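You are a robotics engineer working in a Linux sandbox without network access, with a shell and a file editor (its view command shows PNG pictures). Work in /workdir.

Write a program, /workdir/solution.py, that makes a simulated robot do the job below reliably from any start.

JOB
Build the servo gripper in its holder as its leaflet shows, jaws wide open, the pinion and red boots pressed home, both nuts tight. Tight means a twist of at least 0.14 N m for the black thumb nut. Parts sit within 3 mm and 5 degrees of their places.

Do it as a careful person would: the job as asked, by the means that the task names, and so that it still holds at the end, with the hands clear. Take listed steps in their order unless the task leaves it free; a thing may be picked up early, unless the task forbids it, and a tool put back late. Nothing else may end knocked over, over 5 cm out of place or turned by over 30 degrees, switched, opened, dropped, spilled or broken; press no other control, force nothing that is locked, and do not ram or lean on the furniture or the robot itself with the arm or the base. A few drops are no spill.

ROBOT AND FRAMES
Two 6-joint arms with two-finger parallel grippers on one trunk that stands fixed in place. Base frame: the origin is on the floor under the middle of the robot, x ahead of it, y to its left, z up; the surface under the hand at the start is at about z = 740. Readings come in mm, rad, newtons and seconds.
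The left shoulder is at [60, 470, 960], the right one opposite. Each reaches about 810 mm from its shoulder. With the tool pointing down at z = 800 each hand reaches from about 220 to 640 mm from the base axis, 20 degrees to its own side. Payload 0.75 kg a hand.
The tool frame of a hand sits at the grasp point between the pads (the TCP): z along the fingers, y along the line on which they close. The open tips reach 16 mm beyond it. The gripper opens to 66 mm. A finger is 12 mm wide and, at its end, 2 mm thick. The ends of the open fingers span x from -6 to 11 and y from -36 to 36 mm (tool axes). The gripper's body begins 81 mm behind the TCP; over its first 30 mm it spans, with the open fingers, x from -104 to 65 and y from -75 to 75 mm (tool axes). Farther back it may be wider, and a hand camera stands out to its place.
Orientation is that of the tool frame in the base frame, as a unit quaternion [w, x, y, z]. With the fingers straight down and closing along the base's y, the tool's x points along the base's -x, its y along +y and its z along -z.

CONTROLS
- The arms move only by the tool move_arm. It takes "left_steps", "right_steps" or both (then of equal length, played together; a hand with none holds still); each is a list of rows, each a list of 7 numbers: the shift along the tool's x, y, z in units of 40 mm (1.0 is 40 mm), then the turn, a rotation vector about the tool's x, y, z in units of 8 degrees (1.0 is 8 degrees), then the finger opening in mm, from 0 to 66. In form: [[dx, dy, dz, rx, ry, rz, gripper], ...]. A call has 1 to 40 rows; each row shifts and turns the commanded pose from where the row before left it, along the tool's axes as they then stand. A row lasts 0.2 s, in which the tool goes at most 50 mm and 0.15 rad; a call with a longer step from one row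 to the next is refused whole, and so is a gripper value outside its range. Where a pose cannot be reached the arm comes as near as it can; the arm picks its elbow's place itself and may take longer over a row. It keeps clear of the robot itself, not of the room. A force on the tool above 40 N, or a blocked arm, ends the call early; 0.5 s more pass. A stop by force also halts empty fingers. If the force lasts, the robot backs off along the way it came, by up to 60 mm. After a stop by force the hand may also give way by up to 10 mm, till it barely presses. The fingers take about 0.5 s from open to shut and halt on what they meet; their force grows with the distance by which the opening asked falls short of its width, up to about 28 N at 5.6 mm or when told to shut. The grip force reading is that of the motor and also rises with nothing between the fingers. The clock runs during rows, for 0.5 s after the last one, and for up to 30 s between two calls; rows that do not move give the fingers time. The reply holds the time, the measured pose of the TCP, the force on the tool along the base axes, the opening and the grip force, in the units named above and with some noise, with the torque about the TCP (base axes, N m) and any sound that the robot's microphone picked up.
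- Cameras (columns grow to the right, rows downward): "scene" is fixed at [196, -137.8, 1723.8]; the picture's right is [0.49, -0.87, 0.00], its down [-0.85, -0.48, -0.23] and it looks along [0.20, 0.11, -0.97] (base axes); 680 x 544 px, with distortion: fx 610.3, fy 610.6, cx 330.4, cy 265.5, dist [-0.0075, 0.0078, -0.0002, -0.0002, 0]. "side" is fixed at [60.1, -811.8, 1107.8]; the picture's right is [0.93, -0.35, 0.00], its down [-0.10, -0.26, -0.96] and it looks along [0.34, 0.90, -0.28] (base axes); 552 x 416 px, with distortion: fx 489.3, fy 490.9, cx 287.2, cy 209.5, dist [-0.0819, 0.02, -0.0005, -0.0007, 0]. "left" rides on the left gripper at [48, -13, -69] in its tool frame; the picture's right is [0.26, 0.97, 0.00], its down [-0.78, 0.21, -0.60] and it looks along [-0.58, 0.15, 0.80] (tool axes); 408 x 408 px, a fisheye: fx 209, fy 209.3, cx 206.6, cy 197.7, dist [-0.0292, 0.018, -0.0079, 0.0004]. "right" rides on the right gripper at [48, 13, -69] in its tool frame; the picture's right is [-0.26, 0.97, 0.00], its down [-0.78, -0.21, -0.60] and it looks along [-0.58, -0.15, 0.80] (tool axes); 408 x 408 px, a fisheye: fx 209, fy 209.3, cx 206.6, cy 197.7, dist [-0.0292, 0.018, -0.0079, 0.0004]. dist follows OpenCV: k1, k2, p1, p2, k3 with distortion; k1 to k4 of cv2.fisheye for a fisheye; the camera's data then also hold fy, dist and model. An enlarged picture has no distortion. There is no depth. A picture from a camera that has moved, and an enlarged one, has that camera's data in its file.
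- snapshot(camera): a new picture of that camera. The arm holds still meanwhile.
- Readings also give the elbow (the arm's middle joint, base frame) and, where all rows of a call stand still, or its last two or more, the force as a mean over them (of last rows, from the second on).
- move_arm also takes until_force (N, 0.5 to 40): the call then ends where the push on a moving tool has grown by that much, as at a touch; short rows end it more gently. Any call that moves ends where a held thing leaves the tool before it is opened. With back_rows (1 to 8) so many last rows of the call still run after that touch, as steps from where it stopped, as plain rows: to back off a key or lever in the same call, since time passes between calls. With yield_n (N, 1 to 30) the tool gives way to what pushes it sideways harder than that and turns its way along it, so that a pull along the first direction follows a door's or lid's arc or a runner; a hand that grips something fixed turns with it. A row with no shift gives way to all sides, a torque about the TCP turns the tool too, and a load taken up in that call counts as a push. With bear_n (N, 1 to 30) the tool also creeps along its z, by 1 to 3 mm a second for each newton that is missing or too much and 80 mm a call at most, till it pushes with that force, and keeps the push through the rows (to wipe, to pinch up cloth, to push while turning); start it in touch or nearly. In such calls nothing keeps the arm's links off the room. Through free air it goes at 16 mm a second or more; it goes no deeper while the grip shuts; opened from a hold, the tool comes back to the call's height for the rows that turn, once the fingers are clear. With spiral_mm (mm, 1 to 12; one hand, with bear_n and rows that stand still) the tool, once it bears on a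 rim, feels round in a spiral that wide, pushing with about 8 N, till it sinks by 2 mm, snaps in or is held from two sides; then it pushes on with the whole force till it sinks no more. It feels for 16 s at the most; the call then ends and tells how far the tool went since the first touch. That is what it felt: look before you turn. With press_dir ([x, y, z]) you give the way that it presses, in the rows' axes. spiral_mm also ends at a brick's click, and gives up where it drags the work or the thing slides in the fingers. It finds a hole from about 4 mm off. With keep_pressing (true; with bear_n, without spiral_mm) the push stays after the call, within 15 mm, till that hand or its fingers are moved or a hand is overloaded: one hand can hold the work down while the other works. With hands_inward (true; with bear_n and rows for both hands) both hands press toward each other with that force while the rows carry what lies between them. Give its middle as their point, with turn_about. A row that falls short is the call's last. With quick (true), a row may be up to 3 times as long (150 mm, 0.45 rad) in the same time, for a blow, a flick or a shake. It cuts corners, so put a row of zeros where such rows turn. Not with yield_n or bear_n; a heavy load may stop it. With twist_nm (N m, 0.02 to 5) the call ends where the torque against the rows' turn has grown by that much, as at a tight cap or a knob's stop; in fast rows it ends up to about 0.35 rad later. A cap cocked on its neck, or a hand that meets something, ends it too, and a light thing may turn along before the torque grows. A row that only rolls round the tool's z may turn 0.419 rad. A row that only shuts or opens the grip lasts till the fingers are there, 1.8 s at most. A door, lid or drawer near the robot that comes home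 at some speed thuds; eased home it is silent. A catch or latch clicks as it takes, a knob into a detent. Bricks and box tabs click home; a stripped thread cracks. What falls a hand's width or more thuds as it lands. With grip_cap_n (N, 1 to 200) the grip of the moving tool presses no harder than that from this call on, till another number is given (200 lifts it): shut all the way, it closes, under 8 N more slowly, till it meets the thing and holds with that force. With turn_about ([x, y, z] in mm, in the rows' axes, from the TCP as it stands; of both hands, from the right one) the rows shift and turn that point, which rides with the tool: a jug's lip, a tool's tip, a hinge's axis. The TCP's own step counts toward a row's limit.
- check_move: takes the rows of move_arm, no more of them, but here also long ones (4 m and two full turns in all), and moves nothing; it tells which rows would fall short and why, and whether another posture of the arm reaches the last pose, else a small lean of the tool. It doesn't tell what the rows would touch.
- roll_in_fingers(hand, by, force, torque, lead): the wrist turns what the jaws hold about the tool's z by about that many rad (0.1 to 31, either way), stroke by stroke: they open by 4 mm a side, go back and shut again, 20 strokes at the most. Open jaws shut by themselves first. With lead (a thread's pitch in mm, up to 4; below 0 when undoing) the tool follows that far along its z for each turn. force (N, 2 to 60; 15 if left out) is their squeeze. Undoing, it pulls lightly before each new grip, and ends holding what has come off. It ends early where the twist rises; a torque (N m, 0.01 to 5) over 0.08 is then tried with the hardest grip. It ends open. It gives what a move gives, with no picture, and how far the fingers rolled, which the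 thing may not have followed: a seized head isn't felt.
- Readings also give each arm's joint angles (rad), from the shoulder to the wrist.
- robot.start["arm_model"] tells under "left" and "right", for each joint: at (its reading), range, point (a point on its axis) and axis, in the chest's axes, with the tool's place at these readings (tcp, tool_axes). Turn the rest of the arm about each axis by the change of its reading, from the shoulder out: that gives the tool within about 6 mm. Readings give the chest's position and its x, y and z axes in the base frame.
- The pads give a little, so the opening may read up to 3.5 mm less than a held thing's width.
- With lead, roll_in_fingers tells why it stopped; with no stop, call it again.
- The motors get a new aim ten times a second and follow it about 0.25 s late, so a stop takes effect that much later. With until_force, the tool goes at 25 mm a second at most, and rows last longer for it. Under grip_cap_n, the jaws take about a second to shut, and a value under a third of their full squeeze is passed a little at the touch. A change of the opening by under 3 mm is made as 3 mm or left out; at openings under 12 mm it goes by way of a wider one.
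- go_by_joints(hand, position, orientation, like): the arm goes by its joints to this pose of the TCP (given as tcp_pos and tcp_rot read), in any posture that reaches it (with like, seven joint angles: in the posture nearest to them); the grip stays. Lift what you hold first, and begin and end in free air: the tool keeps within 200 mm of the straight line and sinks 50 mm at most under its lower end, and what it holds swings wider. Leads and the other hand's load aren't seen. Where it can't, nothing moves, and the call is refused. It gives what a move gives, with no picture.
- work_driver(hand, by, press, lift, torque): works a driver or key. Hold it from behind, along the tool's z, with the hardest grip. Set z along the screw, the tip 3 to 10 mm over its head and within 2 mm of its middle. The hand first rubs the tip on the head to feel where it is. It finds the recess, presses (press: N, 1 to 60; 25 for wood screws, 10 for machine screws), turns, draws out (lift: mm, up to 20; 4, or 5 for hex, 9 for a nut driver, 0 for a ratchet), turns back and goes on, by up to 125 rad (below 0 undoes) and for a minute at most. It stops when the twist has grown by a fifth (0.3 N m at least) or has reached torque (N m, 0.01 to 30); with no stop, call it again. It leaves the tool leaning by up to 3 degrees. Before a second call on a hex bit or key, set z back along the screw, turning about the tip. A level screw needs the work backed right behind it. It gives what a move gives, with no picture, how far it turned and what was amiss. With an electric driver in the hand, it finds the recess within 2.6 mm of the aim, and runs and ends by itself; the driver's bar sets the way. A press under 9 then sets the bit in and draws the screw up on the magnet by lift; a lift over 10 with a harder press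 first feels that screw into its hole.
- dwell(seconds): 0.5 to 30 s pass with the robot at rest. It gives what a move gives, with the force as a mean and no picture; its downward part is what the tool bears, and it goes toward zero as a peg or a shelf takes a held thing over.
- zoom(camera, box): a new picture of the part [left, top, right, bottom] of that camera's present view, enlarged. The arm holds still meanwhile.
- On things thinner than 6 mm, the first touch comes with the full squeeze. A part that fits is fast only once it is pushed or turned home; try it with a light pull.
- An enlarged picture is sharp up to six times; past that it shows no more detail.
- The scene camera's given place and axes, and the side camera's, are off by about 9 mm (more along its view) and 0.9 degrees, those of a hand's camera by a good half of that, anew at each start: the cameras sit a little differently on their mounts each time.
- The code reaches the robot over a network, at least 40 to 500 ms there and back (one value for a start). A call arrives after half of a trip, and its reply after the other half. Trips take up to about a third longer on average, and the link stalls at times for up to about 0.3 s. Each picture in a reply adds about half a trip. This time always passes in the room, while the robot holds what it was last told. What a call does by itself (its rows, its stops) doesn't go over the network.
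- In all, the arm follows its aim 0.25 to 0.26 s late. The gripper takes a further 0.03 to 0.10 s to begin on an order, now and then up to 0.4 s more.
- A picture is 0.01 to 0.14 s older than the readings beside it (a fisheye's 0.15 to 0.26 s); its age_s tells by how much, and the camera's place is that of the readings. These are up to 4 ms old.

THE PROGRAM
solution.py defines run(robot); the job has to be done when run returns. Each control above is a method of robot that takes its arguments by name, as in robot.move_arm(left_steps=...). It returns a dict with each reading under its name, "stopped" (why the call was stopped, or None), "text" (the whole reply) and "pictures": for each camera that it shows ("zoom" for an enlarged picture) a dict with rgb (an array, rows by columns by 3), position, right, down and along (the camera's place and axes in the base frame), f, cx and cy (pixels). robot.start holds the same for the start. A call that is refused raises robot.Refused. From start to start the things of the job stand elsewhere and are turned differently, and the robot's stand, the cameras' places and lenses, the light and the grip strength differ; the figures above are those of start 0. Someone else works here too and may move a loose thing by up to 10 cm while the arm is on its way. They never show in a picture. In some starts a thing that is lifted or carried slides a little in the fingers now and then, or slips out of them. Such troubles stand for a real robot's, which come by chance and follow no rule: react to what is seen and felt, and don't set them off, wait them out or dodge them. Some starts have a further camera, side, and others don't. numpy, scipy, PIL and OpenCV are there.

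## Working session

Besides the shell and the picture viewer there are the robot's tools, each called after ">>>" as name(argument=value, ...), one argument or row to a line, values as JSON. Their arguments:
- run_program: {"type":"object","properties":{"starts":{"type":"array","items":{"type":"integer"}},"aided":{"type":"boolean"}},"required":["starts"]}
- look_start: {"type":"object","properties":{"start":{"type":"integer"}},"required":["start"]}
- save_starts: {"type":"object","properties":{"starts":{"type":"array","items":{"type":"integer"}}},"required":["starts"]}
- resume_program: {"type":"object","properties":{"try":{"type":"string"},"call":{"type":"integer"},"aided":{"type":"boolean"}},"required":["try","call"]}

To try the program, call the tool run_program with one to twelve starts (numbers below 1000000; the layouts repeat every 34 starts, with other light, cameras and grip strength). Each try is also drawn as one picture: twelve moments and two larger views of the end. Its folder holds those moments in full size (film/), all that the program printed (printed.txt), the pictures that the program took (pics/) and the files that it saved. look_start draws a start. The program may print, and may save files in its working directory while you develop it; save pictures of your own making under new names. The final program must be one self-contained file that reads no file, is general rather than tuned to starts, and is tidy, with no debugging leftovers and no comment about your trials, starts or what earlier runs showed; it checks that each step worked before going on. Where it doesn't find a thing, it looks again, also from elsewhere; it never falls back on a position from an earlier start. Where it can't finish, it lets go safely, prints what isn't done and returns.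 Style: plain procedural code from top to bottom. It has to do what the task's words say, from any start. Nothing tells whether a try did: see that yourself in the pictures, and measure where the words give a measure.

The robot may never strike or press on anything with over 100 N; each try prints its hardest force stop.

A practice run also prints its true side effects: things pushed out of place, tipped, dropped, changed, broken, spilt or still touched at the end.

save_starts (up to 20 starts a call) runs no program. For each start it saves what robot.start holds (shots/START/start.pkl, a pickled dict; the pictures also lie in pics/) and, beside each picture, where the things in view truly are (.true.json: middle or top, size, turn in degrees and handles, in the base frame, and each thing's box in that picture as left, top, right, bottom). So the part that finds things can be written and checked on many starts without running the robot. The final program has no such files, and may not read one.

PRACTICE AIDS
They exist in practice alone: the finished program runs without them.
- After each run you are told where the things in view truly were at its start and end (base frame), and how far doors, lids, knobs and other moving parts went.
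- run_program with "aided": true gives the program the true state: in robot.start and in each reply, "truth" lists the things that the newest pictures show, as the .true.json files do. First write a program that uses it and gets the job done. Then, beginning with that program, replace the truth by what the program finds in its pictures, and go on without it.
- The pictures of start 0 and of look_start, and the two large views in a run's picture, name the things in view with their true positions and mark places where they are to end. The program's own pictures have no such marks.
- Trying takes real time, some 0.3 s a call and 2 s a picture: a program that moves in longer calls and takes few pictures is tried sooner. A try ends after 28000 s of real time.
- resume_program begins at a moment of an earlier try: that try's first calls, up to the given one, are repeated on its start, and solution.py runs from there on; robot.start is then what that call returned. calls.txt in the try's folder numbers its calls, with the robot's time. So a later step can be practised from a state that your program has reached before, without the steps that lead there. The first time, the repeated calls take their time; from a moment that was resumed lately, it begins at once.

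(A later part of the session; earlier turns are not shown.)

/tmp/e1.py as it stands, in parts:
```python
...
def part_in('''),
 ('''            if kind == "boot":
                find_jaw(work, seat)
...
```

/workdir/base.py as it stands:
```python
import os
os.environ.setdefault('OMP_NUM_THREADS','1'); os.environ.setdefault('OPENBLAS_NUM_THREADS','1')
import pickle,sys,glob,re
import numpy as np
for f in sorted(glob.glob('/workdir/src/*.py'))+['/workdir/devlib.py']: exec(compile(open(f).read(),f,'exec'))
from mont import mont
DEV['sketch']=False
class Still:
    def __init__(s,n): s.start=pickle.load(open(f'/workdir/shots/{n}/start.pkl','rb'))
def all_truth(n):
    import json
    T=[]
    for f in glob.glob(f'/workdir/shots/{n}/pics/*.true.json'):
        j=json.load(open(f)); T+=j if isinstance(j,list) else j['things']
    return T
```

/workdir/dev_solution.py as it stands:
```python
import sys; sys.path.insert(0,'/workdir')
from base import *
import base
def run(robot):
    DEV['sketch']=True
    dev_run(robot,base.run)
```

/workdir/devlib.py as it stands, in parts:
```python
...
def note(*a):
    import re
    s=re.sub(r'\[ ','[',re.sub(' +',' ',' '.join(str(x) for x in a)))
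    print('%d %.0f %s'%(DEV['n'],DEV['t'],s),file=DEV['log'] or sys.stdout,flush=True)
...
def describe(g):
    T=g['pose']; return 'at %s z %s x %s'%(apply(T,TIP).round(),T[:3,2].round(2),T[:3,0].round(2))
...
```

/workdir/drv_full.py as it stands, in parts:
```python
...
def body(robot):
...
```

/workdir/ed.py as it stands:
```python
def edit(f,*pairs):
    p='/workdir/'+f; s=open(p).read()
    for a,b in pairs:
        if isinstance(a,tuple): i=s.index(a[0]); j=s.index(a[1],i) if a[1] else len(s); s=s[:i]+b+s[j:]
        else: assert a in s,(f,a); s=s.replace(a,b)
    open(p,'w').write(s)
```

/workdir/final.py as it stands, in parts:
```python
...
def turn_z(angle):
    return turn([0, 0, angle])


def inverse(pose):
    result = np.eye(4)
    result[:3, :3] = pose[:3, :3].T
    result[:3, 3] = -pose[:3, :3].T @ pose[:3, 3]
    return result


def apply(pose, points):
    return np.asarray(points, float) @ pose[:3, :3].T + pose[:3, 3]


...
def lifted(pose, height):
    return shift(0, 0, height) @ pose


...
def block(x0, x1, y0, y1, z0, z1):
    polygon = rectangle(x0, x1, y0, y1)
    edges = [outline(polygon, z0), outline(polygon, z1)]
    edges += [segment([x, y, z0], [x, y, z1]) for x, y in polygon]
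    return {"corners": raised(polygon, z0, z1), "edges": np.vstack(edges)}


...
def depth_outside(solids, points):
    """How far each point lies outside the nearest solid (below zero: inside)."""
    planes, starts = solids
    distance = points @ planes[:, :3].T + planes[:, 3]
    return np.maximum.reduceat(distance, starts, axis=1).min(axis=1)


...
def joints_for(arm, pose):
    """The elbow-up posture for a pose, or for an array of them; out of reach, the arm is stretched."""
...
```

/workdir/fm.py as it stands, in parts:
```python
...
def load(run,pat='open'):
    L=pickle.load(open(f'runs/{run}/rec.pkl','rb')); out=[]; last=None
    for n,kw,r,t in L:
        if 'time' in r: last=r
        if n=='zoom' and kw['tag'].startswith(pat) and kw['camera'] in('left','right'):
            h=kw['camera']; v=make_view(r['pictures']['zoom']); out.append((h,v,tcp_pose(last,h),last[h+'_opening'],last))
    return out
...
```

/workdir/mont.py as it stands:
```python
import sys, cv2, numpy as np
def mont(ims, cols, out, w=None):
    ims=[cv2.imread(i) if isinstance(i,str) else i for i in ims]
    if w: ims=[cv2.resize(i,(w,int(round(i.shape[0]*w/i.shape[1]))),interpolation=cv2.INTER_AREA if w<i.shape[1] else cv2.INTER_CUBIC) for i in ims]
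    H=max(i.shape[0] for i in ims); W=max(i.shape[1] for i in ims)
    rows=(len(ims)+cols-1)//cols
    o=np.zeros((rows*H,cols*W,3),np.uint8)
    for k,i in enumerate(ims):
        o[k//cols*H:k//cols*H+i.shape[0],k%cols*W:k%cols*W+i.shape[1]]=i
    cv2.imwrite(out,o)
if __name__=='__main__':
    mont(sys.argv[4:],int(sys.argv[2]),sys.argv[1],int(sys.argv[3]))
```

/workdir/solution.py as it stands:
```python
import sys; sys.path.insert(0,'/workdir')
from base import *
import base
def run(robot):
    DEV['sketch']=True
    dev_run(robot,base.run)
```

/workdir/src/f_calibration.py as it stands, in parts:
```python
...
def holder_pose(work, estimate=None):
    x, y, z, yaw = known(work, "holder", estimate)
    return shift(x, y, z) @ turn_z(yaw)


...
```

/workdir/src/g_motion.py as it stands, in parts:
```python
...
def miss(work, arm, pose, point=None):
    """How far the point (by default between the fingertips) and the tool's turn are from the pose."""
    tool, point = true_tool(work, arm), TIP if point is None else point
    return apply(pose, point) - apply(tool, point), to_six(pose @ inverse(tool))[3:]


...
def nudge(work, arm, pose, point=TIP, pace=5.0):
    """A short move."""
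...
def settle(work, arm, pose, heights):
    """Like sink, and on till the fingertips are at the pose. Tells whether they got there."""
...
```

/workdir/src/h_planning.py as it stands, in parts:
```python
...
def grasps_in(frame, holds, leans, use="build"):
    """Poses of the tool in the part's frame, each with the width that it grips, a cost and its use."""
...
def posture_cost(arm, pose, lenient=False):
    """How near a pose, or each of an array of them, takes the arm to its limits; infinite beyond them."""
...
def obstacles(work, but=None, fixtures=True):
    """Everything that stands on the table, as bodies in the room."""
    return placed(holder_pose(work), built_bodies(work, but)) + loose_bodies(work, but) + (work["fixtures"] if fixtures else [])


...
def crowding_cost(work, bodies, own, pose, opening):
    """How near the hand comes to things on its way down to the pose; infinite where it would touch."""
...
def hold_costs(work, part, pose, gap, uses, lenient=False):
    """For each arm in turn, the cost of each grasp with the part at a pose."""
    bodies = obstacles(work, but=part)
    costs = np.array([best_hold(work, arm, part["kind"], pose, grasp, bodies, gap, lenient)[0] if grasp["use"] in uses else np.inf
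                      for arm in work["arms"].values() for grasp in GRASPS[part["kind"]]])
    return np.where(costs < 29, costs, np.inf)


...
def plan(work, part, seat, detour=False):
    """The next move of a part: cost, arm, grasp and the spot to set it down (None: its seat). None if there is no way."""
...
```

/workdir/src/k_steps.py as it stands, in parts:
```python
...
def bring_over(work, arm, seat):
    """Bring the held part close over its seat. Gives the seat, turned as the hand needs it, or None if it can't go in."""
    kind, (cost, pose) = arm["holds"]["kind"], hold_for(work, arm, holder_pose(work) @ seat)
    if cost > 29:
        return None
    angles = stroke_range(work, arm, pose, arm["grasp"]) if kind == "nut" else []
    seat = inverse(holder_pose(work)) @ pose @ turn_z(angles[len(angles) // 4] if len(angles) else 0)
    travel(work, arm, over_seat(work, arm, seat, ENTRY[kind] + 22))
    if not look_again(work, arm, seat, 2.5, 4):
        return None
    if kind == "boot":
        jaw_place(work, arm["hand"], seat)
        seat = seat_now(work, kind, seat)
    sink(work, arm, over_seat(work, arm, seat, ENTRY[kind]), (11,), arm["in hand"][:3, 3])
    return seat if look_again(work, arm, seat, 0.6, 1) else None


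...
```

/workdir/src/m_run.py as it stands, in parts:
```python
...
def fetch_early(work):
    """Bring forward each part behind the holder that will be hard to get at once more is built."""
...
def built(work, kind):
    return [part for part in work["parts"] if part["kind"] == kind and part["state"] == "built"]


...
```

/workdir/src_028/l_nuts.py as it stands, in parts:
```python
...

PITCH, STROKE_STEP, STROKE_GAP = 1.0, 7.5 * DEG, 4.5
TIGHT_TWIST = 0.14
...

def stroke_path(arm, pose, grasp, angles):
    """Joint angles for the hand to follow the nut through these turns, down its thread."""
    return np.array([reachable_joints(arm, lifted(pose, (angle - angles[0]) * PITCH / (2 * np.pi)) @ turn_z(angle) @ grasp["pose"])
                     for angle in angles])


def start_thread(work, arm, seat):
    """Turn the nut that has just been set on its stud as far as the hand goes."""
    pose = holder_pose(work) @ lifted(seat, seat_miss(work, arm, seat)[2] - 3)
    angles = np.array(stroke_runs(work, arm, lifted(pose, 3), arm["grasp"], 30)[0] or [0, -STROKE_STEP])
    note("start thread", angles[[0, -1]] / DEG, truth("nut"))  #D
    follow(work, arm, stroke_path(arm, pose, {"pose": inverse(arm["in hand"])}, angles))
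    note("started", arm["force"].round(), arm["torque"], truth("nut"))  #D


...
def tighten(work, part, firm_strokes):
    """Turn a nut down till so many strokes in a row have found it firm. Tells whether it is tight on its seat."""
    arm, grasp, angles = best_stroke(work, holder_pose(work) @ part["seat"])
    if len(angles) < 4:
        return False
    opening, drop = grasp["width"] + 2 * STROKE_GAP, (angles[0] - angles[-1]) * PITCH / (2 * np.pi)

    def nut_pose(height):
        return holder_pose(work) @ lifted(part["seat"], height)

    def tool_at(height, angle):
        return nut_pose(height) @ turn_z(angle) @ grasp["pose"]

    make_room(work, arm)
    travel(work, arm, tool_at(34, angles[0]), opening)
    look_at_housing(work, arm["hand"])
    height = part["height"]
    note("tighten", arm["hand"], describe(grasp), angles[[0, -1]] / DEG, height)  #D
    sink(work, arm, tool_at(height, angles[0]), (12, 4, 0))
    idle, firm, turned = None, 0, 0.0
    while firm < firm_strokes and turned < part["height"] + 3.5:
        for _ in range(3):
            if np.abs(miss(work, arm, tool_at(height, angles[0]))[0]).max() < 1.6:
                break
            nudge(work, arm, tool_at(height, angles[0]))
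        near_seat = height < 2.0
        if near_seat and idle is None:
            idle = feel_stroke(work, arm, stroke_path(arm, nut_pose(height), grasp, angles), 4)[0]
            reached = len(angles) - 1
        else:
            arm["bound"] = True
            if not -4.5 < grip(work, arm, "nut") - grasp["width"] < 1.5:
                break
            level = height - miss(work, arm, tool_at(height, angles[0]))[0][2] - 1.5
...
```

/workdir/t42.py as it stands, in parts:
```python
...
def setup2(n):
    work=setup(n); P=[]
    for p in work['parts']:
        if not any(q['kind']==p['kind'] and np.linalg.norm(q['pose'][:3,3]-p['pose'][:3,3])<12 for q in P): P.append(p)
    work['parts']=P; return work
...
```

```bash
cd /workdir && cat > /tmp/e2.py <<'EOF'
import sys; sys.path.insert(0,'/workdir')
from ed import edit
edit('src/l_nuts.py',
 (('PITCH, STROKE_STEP','def stroke_path('),'''PITCH, STROKE_GAP, TIGHT_TWIST = 1.0, 4.5, 0.14
STROKE_ANGLES = -np.arange(144) * 2.5 * DEG
POST_EDGES = block(-6, 6, -8, 8, 28, 49.5)["edges"][::2, :3]

# Grasps for the strokes. The high ones keep the fingers farther from the jaws' posts.
STROKE_GRASPS = (grasps_in(np.eye(4), [(0, 0, 8, 0, 21.4, 0)], np.arange(0, 56, 5))
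                 + grasps_in(np.eye(4), [(2, 0, 10, 0, 21.4, 1.0)], np.arange(25, 51, 2.5)))


def post_room(work, tools, width):
    """For each pose of the tool, how far its fingers stay from the jaws' posts, shut and open."""
    posts = np.vstack([apply(holder_pose(work) @ part["seat"], POST_EDGES) for part in work["parts"]
                       if part["kind"] == "rack" and part["state"] == "built"])
    points = (posts - tools[:, None, :3, 3]) @ tools[:, :3, :3]
    points[..., 1] = np.abs(points[..., 1])
    rooms = [depth_outside(FINGERS[1]["solids"], points.reshape(-1, 3) - [0, half, 0]).reshape(len(tools), -1).min(axis=1)
             for half in (width / 2 - 0.5, width / 2 + STROKE_GAP)]
    return np.minimum(*rooms)


def stroke_runs(work, arm, pose, grasp, room):
    """Over two clockwise turns of a nut's pose, the unbroken runs of angles at which the grasp works."""
    nut = (SHAPES["nut"], pose)
    bodies = [body for body in obstacles(work) if body[0] is not nut[0] or np.linalg.norm((body[1] - pose)[:2, 3]) > 10]
    tools = np.array([pose @ turn_z(angle) @ grasp["pose"] for angle in STROKE_ANGLES])
    works = (posture_cost(arm, tools) < 6) & (post_room(work, tools, grasp["width"]) > room)
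    for k in np.nonzero(works[::2])[0] * 2:
        works[k:k + 2] &= crowding_cost(work, bodies, nut, tools[k], grasp["width"] + 2 * STROKE_GAP) < 6
    joints, runs = joints_for(arm, tools), [[]]
    for turns, k in itertools.product((0, 1), range(len(tools))):
        if not works[k] or np.abs(joints[k] - joints[k - 1]).max() > 0.13:
            runs.append([])
        if works[k]:
            runs[-1].append(STROKE_ANGLES[k] - 2 * np.pi * turns)
    return runs


def stroke_range(work, arm, pose, grasp, room):
    return np.array(max(stroke_runs(work, arm, pose, grasp, room), key=len))


def in_rows(angles):
    """A run of angles, thinned out to one for each row."""
    return np.linspace(angles[0], angles[-1], (len(angles) + 1) // 3 + 1)


def best_stroke(work, pose):
    """The arm, the grasp and the angles for the widest strokes, up to half a turn; None if there is no room for any."""
    for room, enough in ((3.5, 12), (2.8, 10), (2.0, 4)):
        choices = [(arm, grasp, stroke_range(work, arm, pose, grasp, room)) for arm in work["arms"].values() for grasp in STROKE_GRASPS]
        choices = [choice for choice in choices if len(choice[2]) > enough]
        note(room, sorted([(len(r) * 2.5 - 2.5, a["hand"][0], round(np.arccos(-g["pose"][2, 2]) / DEG, 1), round(apply(g["pose"], TIP)[0])) for a, g, r in choices])[::-1][:6])  #D
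        if choices:
            arm, grasp, angles = max(choices, key=lambda choice: np.log(min(len(choice[2]), 85)) - 0.2 * choice[1]["cost"])
            return arm, grasp, in_rows(angles[max(len(angles) - 73, 0) // 2:][:73])
    return None


'''),
 ('''    angles = np.array(stroke_runs(work, arm, lifted(pose, 3), arm["grasp"], 30)[0] or [0, -STROKE_STEP])
''','''    angles = in_rows(np.append(0.0, stroke_runs(work, arm, lifted(pose, 3), arm["grasp"], 2.0)[0][1:85]))
'''),
 ('''    arm, grasp, angles = best_stroke(work, holder_pose(work) @ part["seat"])
    if len(angles) < 4:
        return False
''','''    stroke = best_stroke(work, holder_pose(work) @ part["seat"])
    if stroke is None:
        return False
    arm, grasp, angles = stroke
'''),
 ('''        for _ in range(3):
            if np.abs(miss(work, arm, tool_at(height, angles[0]))[0]).max() < 1.6:
                break
            nudge(work, arm, tool_at(height, angles[0]))
''','''        settle(work, arm, tool_at(height, angles[0]), ())
'''),
)
edit('src/k_steps.py',
 ('''    angles = stroke_range(work, arm, pose, arm["grasp"]) if kind == "nut" else []
    seat = inverse(holder_pose(work)) @ pose @ turn_z(angles[len(angles) // 4] if len(angles) else 0)
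''','''    angles = stroke_range(work, arm, lifted(pose, 5), arm["grasp"], 3.0) if kind == "nut" else []
    seat = inverse(holder_pose(work)) @ pose @ turn_z(angles[len(angles) // 4] if len(angles) else 0)
'''))
EOF
python3 /tmp/e2.py && cat > t51.py <<'EOF'
from base import *
import time
work=pickle.load(open(f'runs/028_start0/state_673.pkl','rb'))
work['parts']=[p for p in work['parts'] if p['state']=='built']; work['fixtures']=[]; work['leaflet']=np.inf
for xy in ((485,-55),(485,-5),(485,145),(535,-5),(535,45),(535,95),(585,-55),(585,-5),(585,45),(585,95)):
  work['estimate'][:2]=xy
  for f in (max,min):
    part=f(built(work,'nut'),key=lambda p:(holder_pose(work)@p['seat'])[0,3]); pose=holder_pose(work)@part['seat']
    t=time.time(); r=best_stroke(work,pose); 
    c=hold_costs(work,part,pose,RELEASE_GAP,('build',))
    print('==',xy,f.__name__,None if r is None else (r[0]['hand'],describe(r[1]),(r[2][0]-r[2][-1])/DEG,len(r[2])),'%.1fs'%(time.time()-t),'seat %.1f'%c.min(),(c<99).sum(),flush=True)
EOF
python3 t51.py | cut -c1-200
```

```text
0 0 3.5 [(145.0, 'r', np.float64(27.5), 2), (140.0, 'r', np.float64(25.0), 2), (135.0, 'r', np.float64(20.0), 0), (125.0, 'r', np.float64(15.0), 0), (97.5, 'r', np.float64(30.0), 2), (97.5, 'r', np.fl
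== (485, -55) max ('right', 'at [ 0.  0. 11.] z [ 0.34  0.   -0.94] x [-0.94  0.   -0.34]', np.float64(135.0), 19) 1.2s seat 0.0 29
0 0 3.5 [(330.0, 'r', np.float64(5.0), 0), (330.0, 'r', np.float64(0.0), 0), (330.0, 'r', np.float64(0.0), 0), (327.5, 'r', np.float64(5.0), 0), (275.0, 'r', np.float64(10.0), 0), (232.5, 'r', np.floa
== (485, -55) min ('right', 'at [0. 0. 9.] z [ 0.  0. -1.] x [-1.  0. -0.]', np.float64(180.00000000000006), 25) 2.3s seat 0.0 52
0 0 3.5 [(100.0, 'r', np.float64(27.5), 2), (92.5, 'r', np.float64(30.0), 2), (92.5, 'r', np.float64(25.0), 2), (90.0, 'r', np.float64(32.5), 2), (87.5, 'r', np.float64(25.0), 0), (87.5, 'l', np.float
== (485, -5) max ('right', 'at [ 0.  0. 11.] z [ 0.42  0.   -0.91] x [-0.91  0.   -0.42]', np.float64(87.5), 13) 1.2s seat 0.0 30
0 0 3.5 [(155.0, 'r', np.float64(27.5), 2), (155.0, 'r', np.float64(25.0), 2), (152.5, 'r', np.float64(20.0), 0), (145.0, 'r', np.float64(15.0), 0), (145.0, 'l', np.float64(27.5), 2), (145.0, 'l', np.
== (485, -5) min ('right', 'at [ 0.  0. 11.] z [ 0.34  0.   -0.94] x [-0.94  0.   -0.34]', np.float64(152.50000000000003), 22) 2.1s seat 0.0 55
0 0 3.5 [(330.0, 'l', np.float64(5.0), 0), (330.0, 'l', np.float64(5.0), 0), (330.0, 'l', np.float64(0.0), 0), (330.0, 'l', np.float64(0.0), 0), (327.5, 'l', np.float64(10.0), 0), (255.0, 'l', np.floa
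== (485, 145) max ('left', 'at [0. 0. 9.] z [ 0.  0. -1.] x [-1.  0. -0.]', np.float64(180.0), 25) 1.7s seat 0.0 29
0 0 3.5 [(335.0, 'l', np.float64(10.0), 0), (332.5, 'l', np.float64(5.0), 0), (330.0, 'l', np.float64(0.0), 0), (330.0, 'l', np.float64(0.0), 0), (327.5, 'l', np.float64(10.0), 0), (327.5, 'l', np.flo
== (485, 145) min ('left', 'at [0. 0. 9.] z [ 0.  0. -1.] x [-1.  0. -0.]', np.float64(180.0), 25) 2.3s seat 0.0 42
0 0 3.5 [(67.5, 'r', np.float64(35.0), 2), (60.0, 'r', np.float64(32.5), 2), (60.0, 'l', np.float64(35.0), 2), (52.5, 'r', np.float64(37.5), 2), (52.5, 'r', np.float64(30.0), 0), (50.0, 'r', np.float6
== (535, -5) max ('right', 'at [ 2.  0. 14.] z [ 0.57  0.   -0.82] x [-0.82  0.   -0.57]', np.float64(67.50000000000003), 10) 0.9s seat 0.0 23
0 0 3.5 [(115.0, 'r', np.float64(27.5), 2), (107.5, 'r', np.float64(25.0), 2), (102.5, 'l', np.float64(27.5), 2), (95.0, 'l', np.float64(25.0), 2), (92.5, 'r', np.float64(20.0), 0), (82.5, 'r', np.flo
== (535, -5) min ('right', 'at [ 0.  0. 11.] z [ 0.34  0.   -0.94] x [-0.94  0.   -0.34]', np.float64(92.50000000000001), 14) 1.6s seat 0.0 47
0 0 3.5 [(82.5, 'l', np.float64(27.5), 2), (80.0, 'l', np.float64(35.0), 2), (80.0, 'l', np.float64(32.5), 2), (80.0, 'l', np.float64(30.0), 2), (75.0, 'l', np.float64(30.0), 0), (72.5, 'l', np.float6
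== (535, 45) max ('left', 'at [ 0.  0. 11.] z [ 0.42  0.   -0.91] x [-0.91  0.   -0.42]', np.float64(72.5), 11) 0.9s seat 0.0 22
0 0 3.5 [(147.5, 'l', np.float64(27.5), 2), (147.5, 'l', np.float64(25.0), 2), (142.5, 'l', np.float64(20.0), 0), (132.5, 'l', np.float64(15.0), 0), (110.0, 'l', np.float64(10.0), 0), (102.5, 'l', np.
== (535, 45) min ('left', 'at [ 0.  0. 11.] z [ 0.34  0.   -0.94] x [-0.94  0.   -0.34]', np.float64(142.5), 20) 1.7s seat 0.0 47
0 0 3.5 [(127.5, 'l', np.float64(27.5), 2), (122.5, 'l', np.float64(25.0), 2), (110.0, 'l', np.float64(20.0), 0), (95.0, 'l', np.float64(30.0), 2), (92.5, 'l', np.float64(25.0), 0), (90.0, 'l', np.flo
== (535, 95) max ('left', 'at [ 0.  0. 11.] z [ 0.34  0.   -0.94] x [-0.94  0.   -0.34]', np.float64(109.99999999999999), 16) 1.0s seat 0.0 20
0 0 3.5 [(330.0, 'l', np.float64(5.0), 0), (330.0, 'l', np.float64(0.0), 0), (330.0, 'l', np.float64(0.0), 0), (230.0, 'l', np.float64(10.0), 0), (210.0, 'l', np.float64(15.0), 0), (200.0, 'l', np.flo
== (535, 95) min ('left', 'at [0. 0. 9.] z [ 0.  0. -1.] x [-1.  0. -0.]', np.float64(180.0), 25) 1.9s seat 0.0 46
0 0 3.5 [(57.5, 'r', np.float64(35.0), 2), (50.0, 'r', np.float64(32.5), 2), (45.0, 'r', np.float64(37.5), 2), (35.0, 'r', np.float64(30.0), 0), (30.0, 'r', np.float64(35.0), 0), (30.0, 'r', np.float6
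== (585, -55) max ('right', 'at [ 2.  0. 14.] z [ 0.57  0.   -0.82] x [-0.82  0.   -0.57]', np.float64(57.5), 9) 0.7s seat 0.4 11
0 0 3.5 [(110.0, 'r', np.float64(27.5), 2), (105.0, 'r', np.float64(25.0), 2), (87.5, 'r', np.float64(35.0), 2), (87.5, 'r', np.float64(32.5), 2), (87.5, 'r', np.float64(30.0), 2), (87.5, 'r', np.floa
== (585, -55) min ('right', 'at [ 0.  0. 11.] z [ 0.34  0.   -0.94] x [-0.94  0.   -0.34]', np.float64(87.5), 13) 1.3s seat 0.0 37
0 0 3.5 []
0 0 2.8 []
0 0 2.0 [(22.5, 'r', np.float64(40.0), 2), (12.5, 'r', np.float64(42.5), 2), (12.5, 'r', np.float64(40.0), 2), (10.0, 'r', np.float64(42.5), 2), (10.0, 'r', np.float64(40.0), 0), (10.0, 'l', np.float6
== (585, -5) max ('right', 'at [ 2.  0. 14.] z [ 0.64  0.   -0.77] x [-0.77  0.   -0.64]', np.float64(22.500000000000004), 4) 1.9s seat 1.1 12
0 0 3.5 [(67.5, 'r', np.float64(35.0), 2), (65.0, 'r', np.float64(40.0), 2), (65.0, 'r', np.float64(40.0), 0), (65.0, 'r', np.float64(37.5), 2), (62.5, 'r', np.float64(35.0), 0), (62.5, 'r', np.float6
== (585, -5) min ('right', 'at [ 0.  0. 11.] z [ 0.5   0.   -0.87] x [-0.87  0.   -0.5 ]', np.float64(60.00000000000001), 9) 1.3s seat 0.0 39
0 0 3.5 [(50.0, 'l', np.float64(35.0), 2), (40.0, 'l', np.float64(37.5), 2), (32.5, 'l', np.float64(32.5), 2)]
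== (585, 45) max ('left', 'at [ 2.  0. 14.] z [ 0.57  0.   -0.82] x [-0.82  0.   -0.57]', np.float64(49.99999999999999), 8) 0.7s seat 0.7 10
0 0 3.5 [(100.0, 'l', np.float64(27.5), 2), (95.0, 'l', np.float64(25.0), 2), (85.0, 'l', np.float64(35.0), 2), (82.5, 'l', np.float64(37.5), 2), (82.5, 'l', np.float64(32.5), 2), (82.5, 'l', np.float
== (585, 45) min ('left', 'at [ 2.  0. 13.] z [ 0.46  0.   -0.89] x [-0.89  0.   -0.46]', np.float64(99.99999999999999), 15) 1.3s seat 0.0 39
0 0 3.5 [(70.0, 'l', np.float64(35.0), 2), (67.5, 'l', np.float64(32.5), 2), (67.5, 'l', np.float64(30.0), 2), (65.0, 'l', np.float64(27.5), 2), (62.5, 'l', np.float64(30.0), 0), (52.5, 'l', np.float6
== (585, 95) max ('left', 'at [ 0.  0. 11.] z [ 0.5   0.   -0.87] x [-0.87  0.   -0.5 ]', np.float64(62.50000000000001), 10) 0.8s seat 0.0 13
0 0 3.5 [(142.5, 'l', np.float64(27.5), 2), (140.0, 'l', np.float64(25.0), 2), (132.5, 'l', np.float64(20.0), 0), (120.0, 'l', np.float64(15.0), 0), (105.0, 'l', np.float64(35.0), 2), (105.0, 'l', np.
== (585, 95) min ('left', 'at [ 0.  0. 11.] z [ 0.34  0.   -0.94] x [-0.94  0.   -0.34]', np.float64(132.5), 19) 1.4s seat 0.0 34
```

```bash
cd /workdir && cat > t52.py <<'EOF'
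from t42 import *
import base,time
def fake_move(work,parts,seat,detour=False):
    P=[(plan(work,p,holder_pose(work)@seat,detour),p) for p in parts]; P=[x for x in P if x[0]]
    if not P: OUT.append(parts[0]['kind']+':NONE'); parts[0].update(state='built',seat=seat); return
    r,p=min(P,key=lambda x:x[0][0]); OUT.append('%s%s:%s%.0f%s%s'%('EARLY-' if detour else '',p['kind'][:3],r[1]['hand'][0].upper(),r[0],r[2]['use'][0] if r[2]['use']!='build' else '','' if r[3] is None else '>'))
    if r[3] is None: p.update(state='built',seat=seat)
    else: p['pose']=r[3]
base.move_part=fake_move
for n in map(int,sys.argv[1:]):
    try: work=setup2(n)
    except Exception as e: print(n,'no',e); continue
    OUT=[]; t0=time.time()
    for kind,seat in STEPS:
        for it in range(8):
            if it<4 and kind in('servo','rack') and fetch_early(work): continue
            c=[p for p in work['parts'] if p['kind']==kind and p['state']=='loose']
            if not c: work['parts'].append(dict(kind=kind,state='built',seat=seat)); OUT.append(kind+':-'); break
            fake_move(work,c,seat)
            if part_in(work,kind,seat): break
    print(n,work['estimate'][:2],' '.join(OUT),'%.0fs'%(time.time()-t0),flush=True)
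EOF
(python3 t52.py 0 4 5 6 7 8 9 10 > /tmp/o1 2>&1 & python3 t52.py 1 11 13 14 15 17 18 19 >/tmp/o2 2>&1; wait; cat /tmp/o1 /tmp/o2 | cut -c1-250)
```

```text
0 [485. -55.] ser:R4 pla:L3 pin:R0 rac:R0 rac:R0 cov:R1 nut:R0 nut:R5 boo:R4 boo:R7m> boo:R2 21s
4 [535.  -5.] ser:R4 pla:L4 pin:R1 rac:R1 rac:L5> rac:L1 cov:R7> cov:R3 nut:R2 nut:R4 boo:R2 boo:L3 17s
5 [485. 145.] EARLY-nut:L7> ser:L3 pla:L1 pin:L0 rac:L0 rac:L0 cov:L1 nut:L0 nut:L0 boo:L3 boo:L3 18s
6 [485.  -5.] EARLY-boo:L18a> ser:R3 pla:L2 pin:R0 rac:R0 rac:R1 cov:L3 nut:R1 nut:L0 boo:L4 boo:R8m> boo:L3 24s
7 [535. -55.] EARLY-rac:R11a> ser:R2 pla:R4 pin:R0 rac:R0 rac:L4 cov:R1 nut:R1 nut:R0 boo:R3 boo:R4 15s
8 [485.  45.] ser:L3 pla:L1 pin:R1 rac:L1 rac:L0 cov:R5 nut:L0 nut:L0 boo:R3 boo:L3 23s
9 [485. -55.] ser:R6> ser:R2 pla:L3 pin:R0 rac:R0 rac:R0 cov:R3 nut:R0 nut:R0 boo:L4 boo:L6 20s
10 [485.  45.] ser:R7> ser:L2 pla:L1 pin:L0 rac:L1 rac:L0 cov:L5 nut:L0 nut:R2 boo:L2 boo:R3 19s
1 [485.  -5.] ser:R4 pla:L1 pin:R0 rac:L2 rac:R7m> rac:L0 cov:R6> cov:R2 nut:R1 nut:R0 boo:L8m> boo:L3 boo:R9a> boo:R2 24s
11 [485.  45.] ser:R6 pla:L1 pin:R1 rac:L1 rac:L0 cov:L3 nut:L0 nut:L0 boo:R2 boo:L8m> boo:L2 18s
13 [485. -55.] ser:R2 pla:L3 pin:R0 rac:R0 rac:L1 cov:R6> cov:R1 nut:R0 nut:R1 boo:R3 boo:R4 18s
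14 [485.  95.] ser:L2 pla:L1 pin:R3 rac:L0 rac:L0 cov:L2 nut:L0 nut:L0 boo:L3 boo:R9a> boo:L3 16s
15 [485. -55.] ser:L8> ser:R2 pla:R1 pin:R0 rac:R0 rac:R1 cov:R1 nut:R0 nut:L1 boo:R2 boo:R2 18s
17 [485.  45.] ser:R7 pla:L1 pin:L0 rac:L1 rac:L0 cov:L1 nut:L1 nut:R1 boo:L2 boo:R7m> boo:L2 24s
18 [535. -55.] ser:R3 pla:L7 pin:R0 rac:R0 rac:R3 cov:R2 nut:R1 nut:R1 boo:R3 boo:R7m> boo:R2 17s
19 [585.  -5.] ser:R11> ser:R7 pla:L7 pin:R4 rac:R5 rac:L7> rac:L3 cov:R9> cov:R5 nut:R4 nut:L2 boo:R7 boo:R9m> boo:L4 17s
```

```bash
cd /workdir && cp dev_solution.py solution.py && timeout 500 python3 fake.py 14 2>&1 | tail -5 | cut -c1-200; grep -E "STEP|FAILED|SLIPPED|END|Error" /tmp/fake/log.txt | cut -c1-100
```

```text
The gripper is built.
66 95 STEP servo [([360.0, 112.0, 761.0], 131.0, 0, [740.0, 782.0]), ([360.0, 112.0, 761.0], 131.0, 
102 133 STEP plate [([572.0, 236.0, 746.0], -72.0, 0, [740.0, 752.0]), ([572.0, 236.0, 746.0], -72.0
139 172 STEP pinion [([593.0, -17.0, 752.0], -53.0, 0, [740.0, 765.0]), ([593.0, -17.0, 752.0], -53.
178 218 STEP rack [([386.0, 210.0, 765.0], 66.0, 0, [740.0, 790.0]), ([309.0, 242.0, 765.0], -158.0,
216 254 STEP rack [([386.0, 210.0, 765.0], 66.0, 0, [740.0, 790.0]), ([309.0, 242.0, 765.0], -158.0,
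252 293 STEP cover [([314.0, -43.0, 744.0], -63.0, 0, [740.0, 748.0]), ([314.0, -43.0, 744.0], -63.0
368 521 STEP nut [([403.0, -60.0, 748.0], -95.0, 0, [740.0, 756.0]), ([304.0, 183.0, 748.0], -126.0,
482 751 STEP nut [([403.0, -60.0, 748.0], -95.0, 0, [740.0, 756.0]), ([304.0, 183.0, 748.0], -126.0,
575 880 STEP boot [([276.0, 82.0, 749.0], 151.0, 90, [740.0, 759.0]), ([529.0, -28.0, 749.0], 174.0,
657 980 STEP boot [([276.0, 82.0, 749.0], 151.0, 90, [740.0, 759.0]), ([529.0, -28.0, 749.0], 174.0,
662 984 END cpu 27
```

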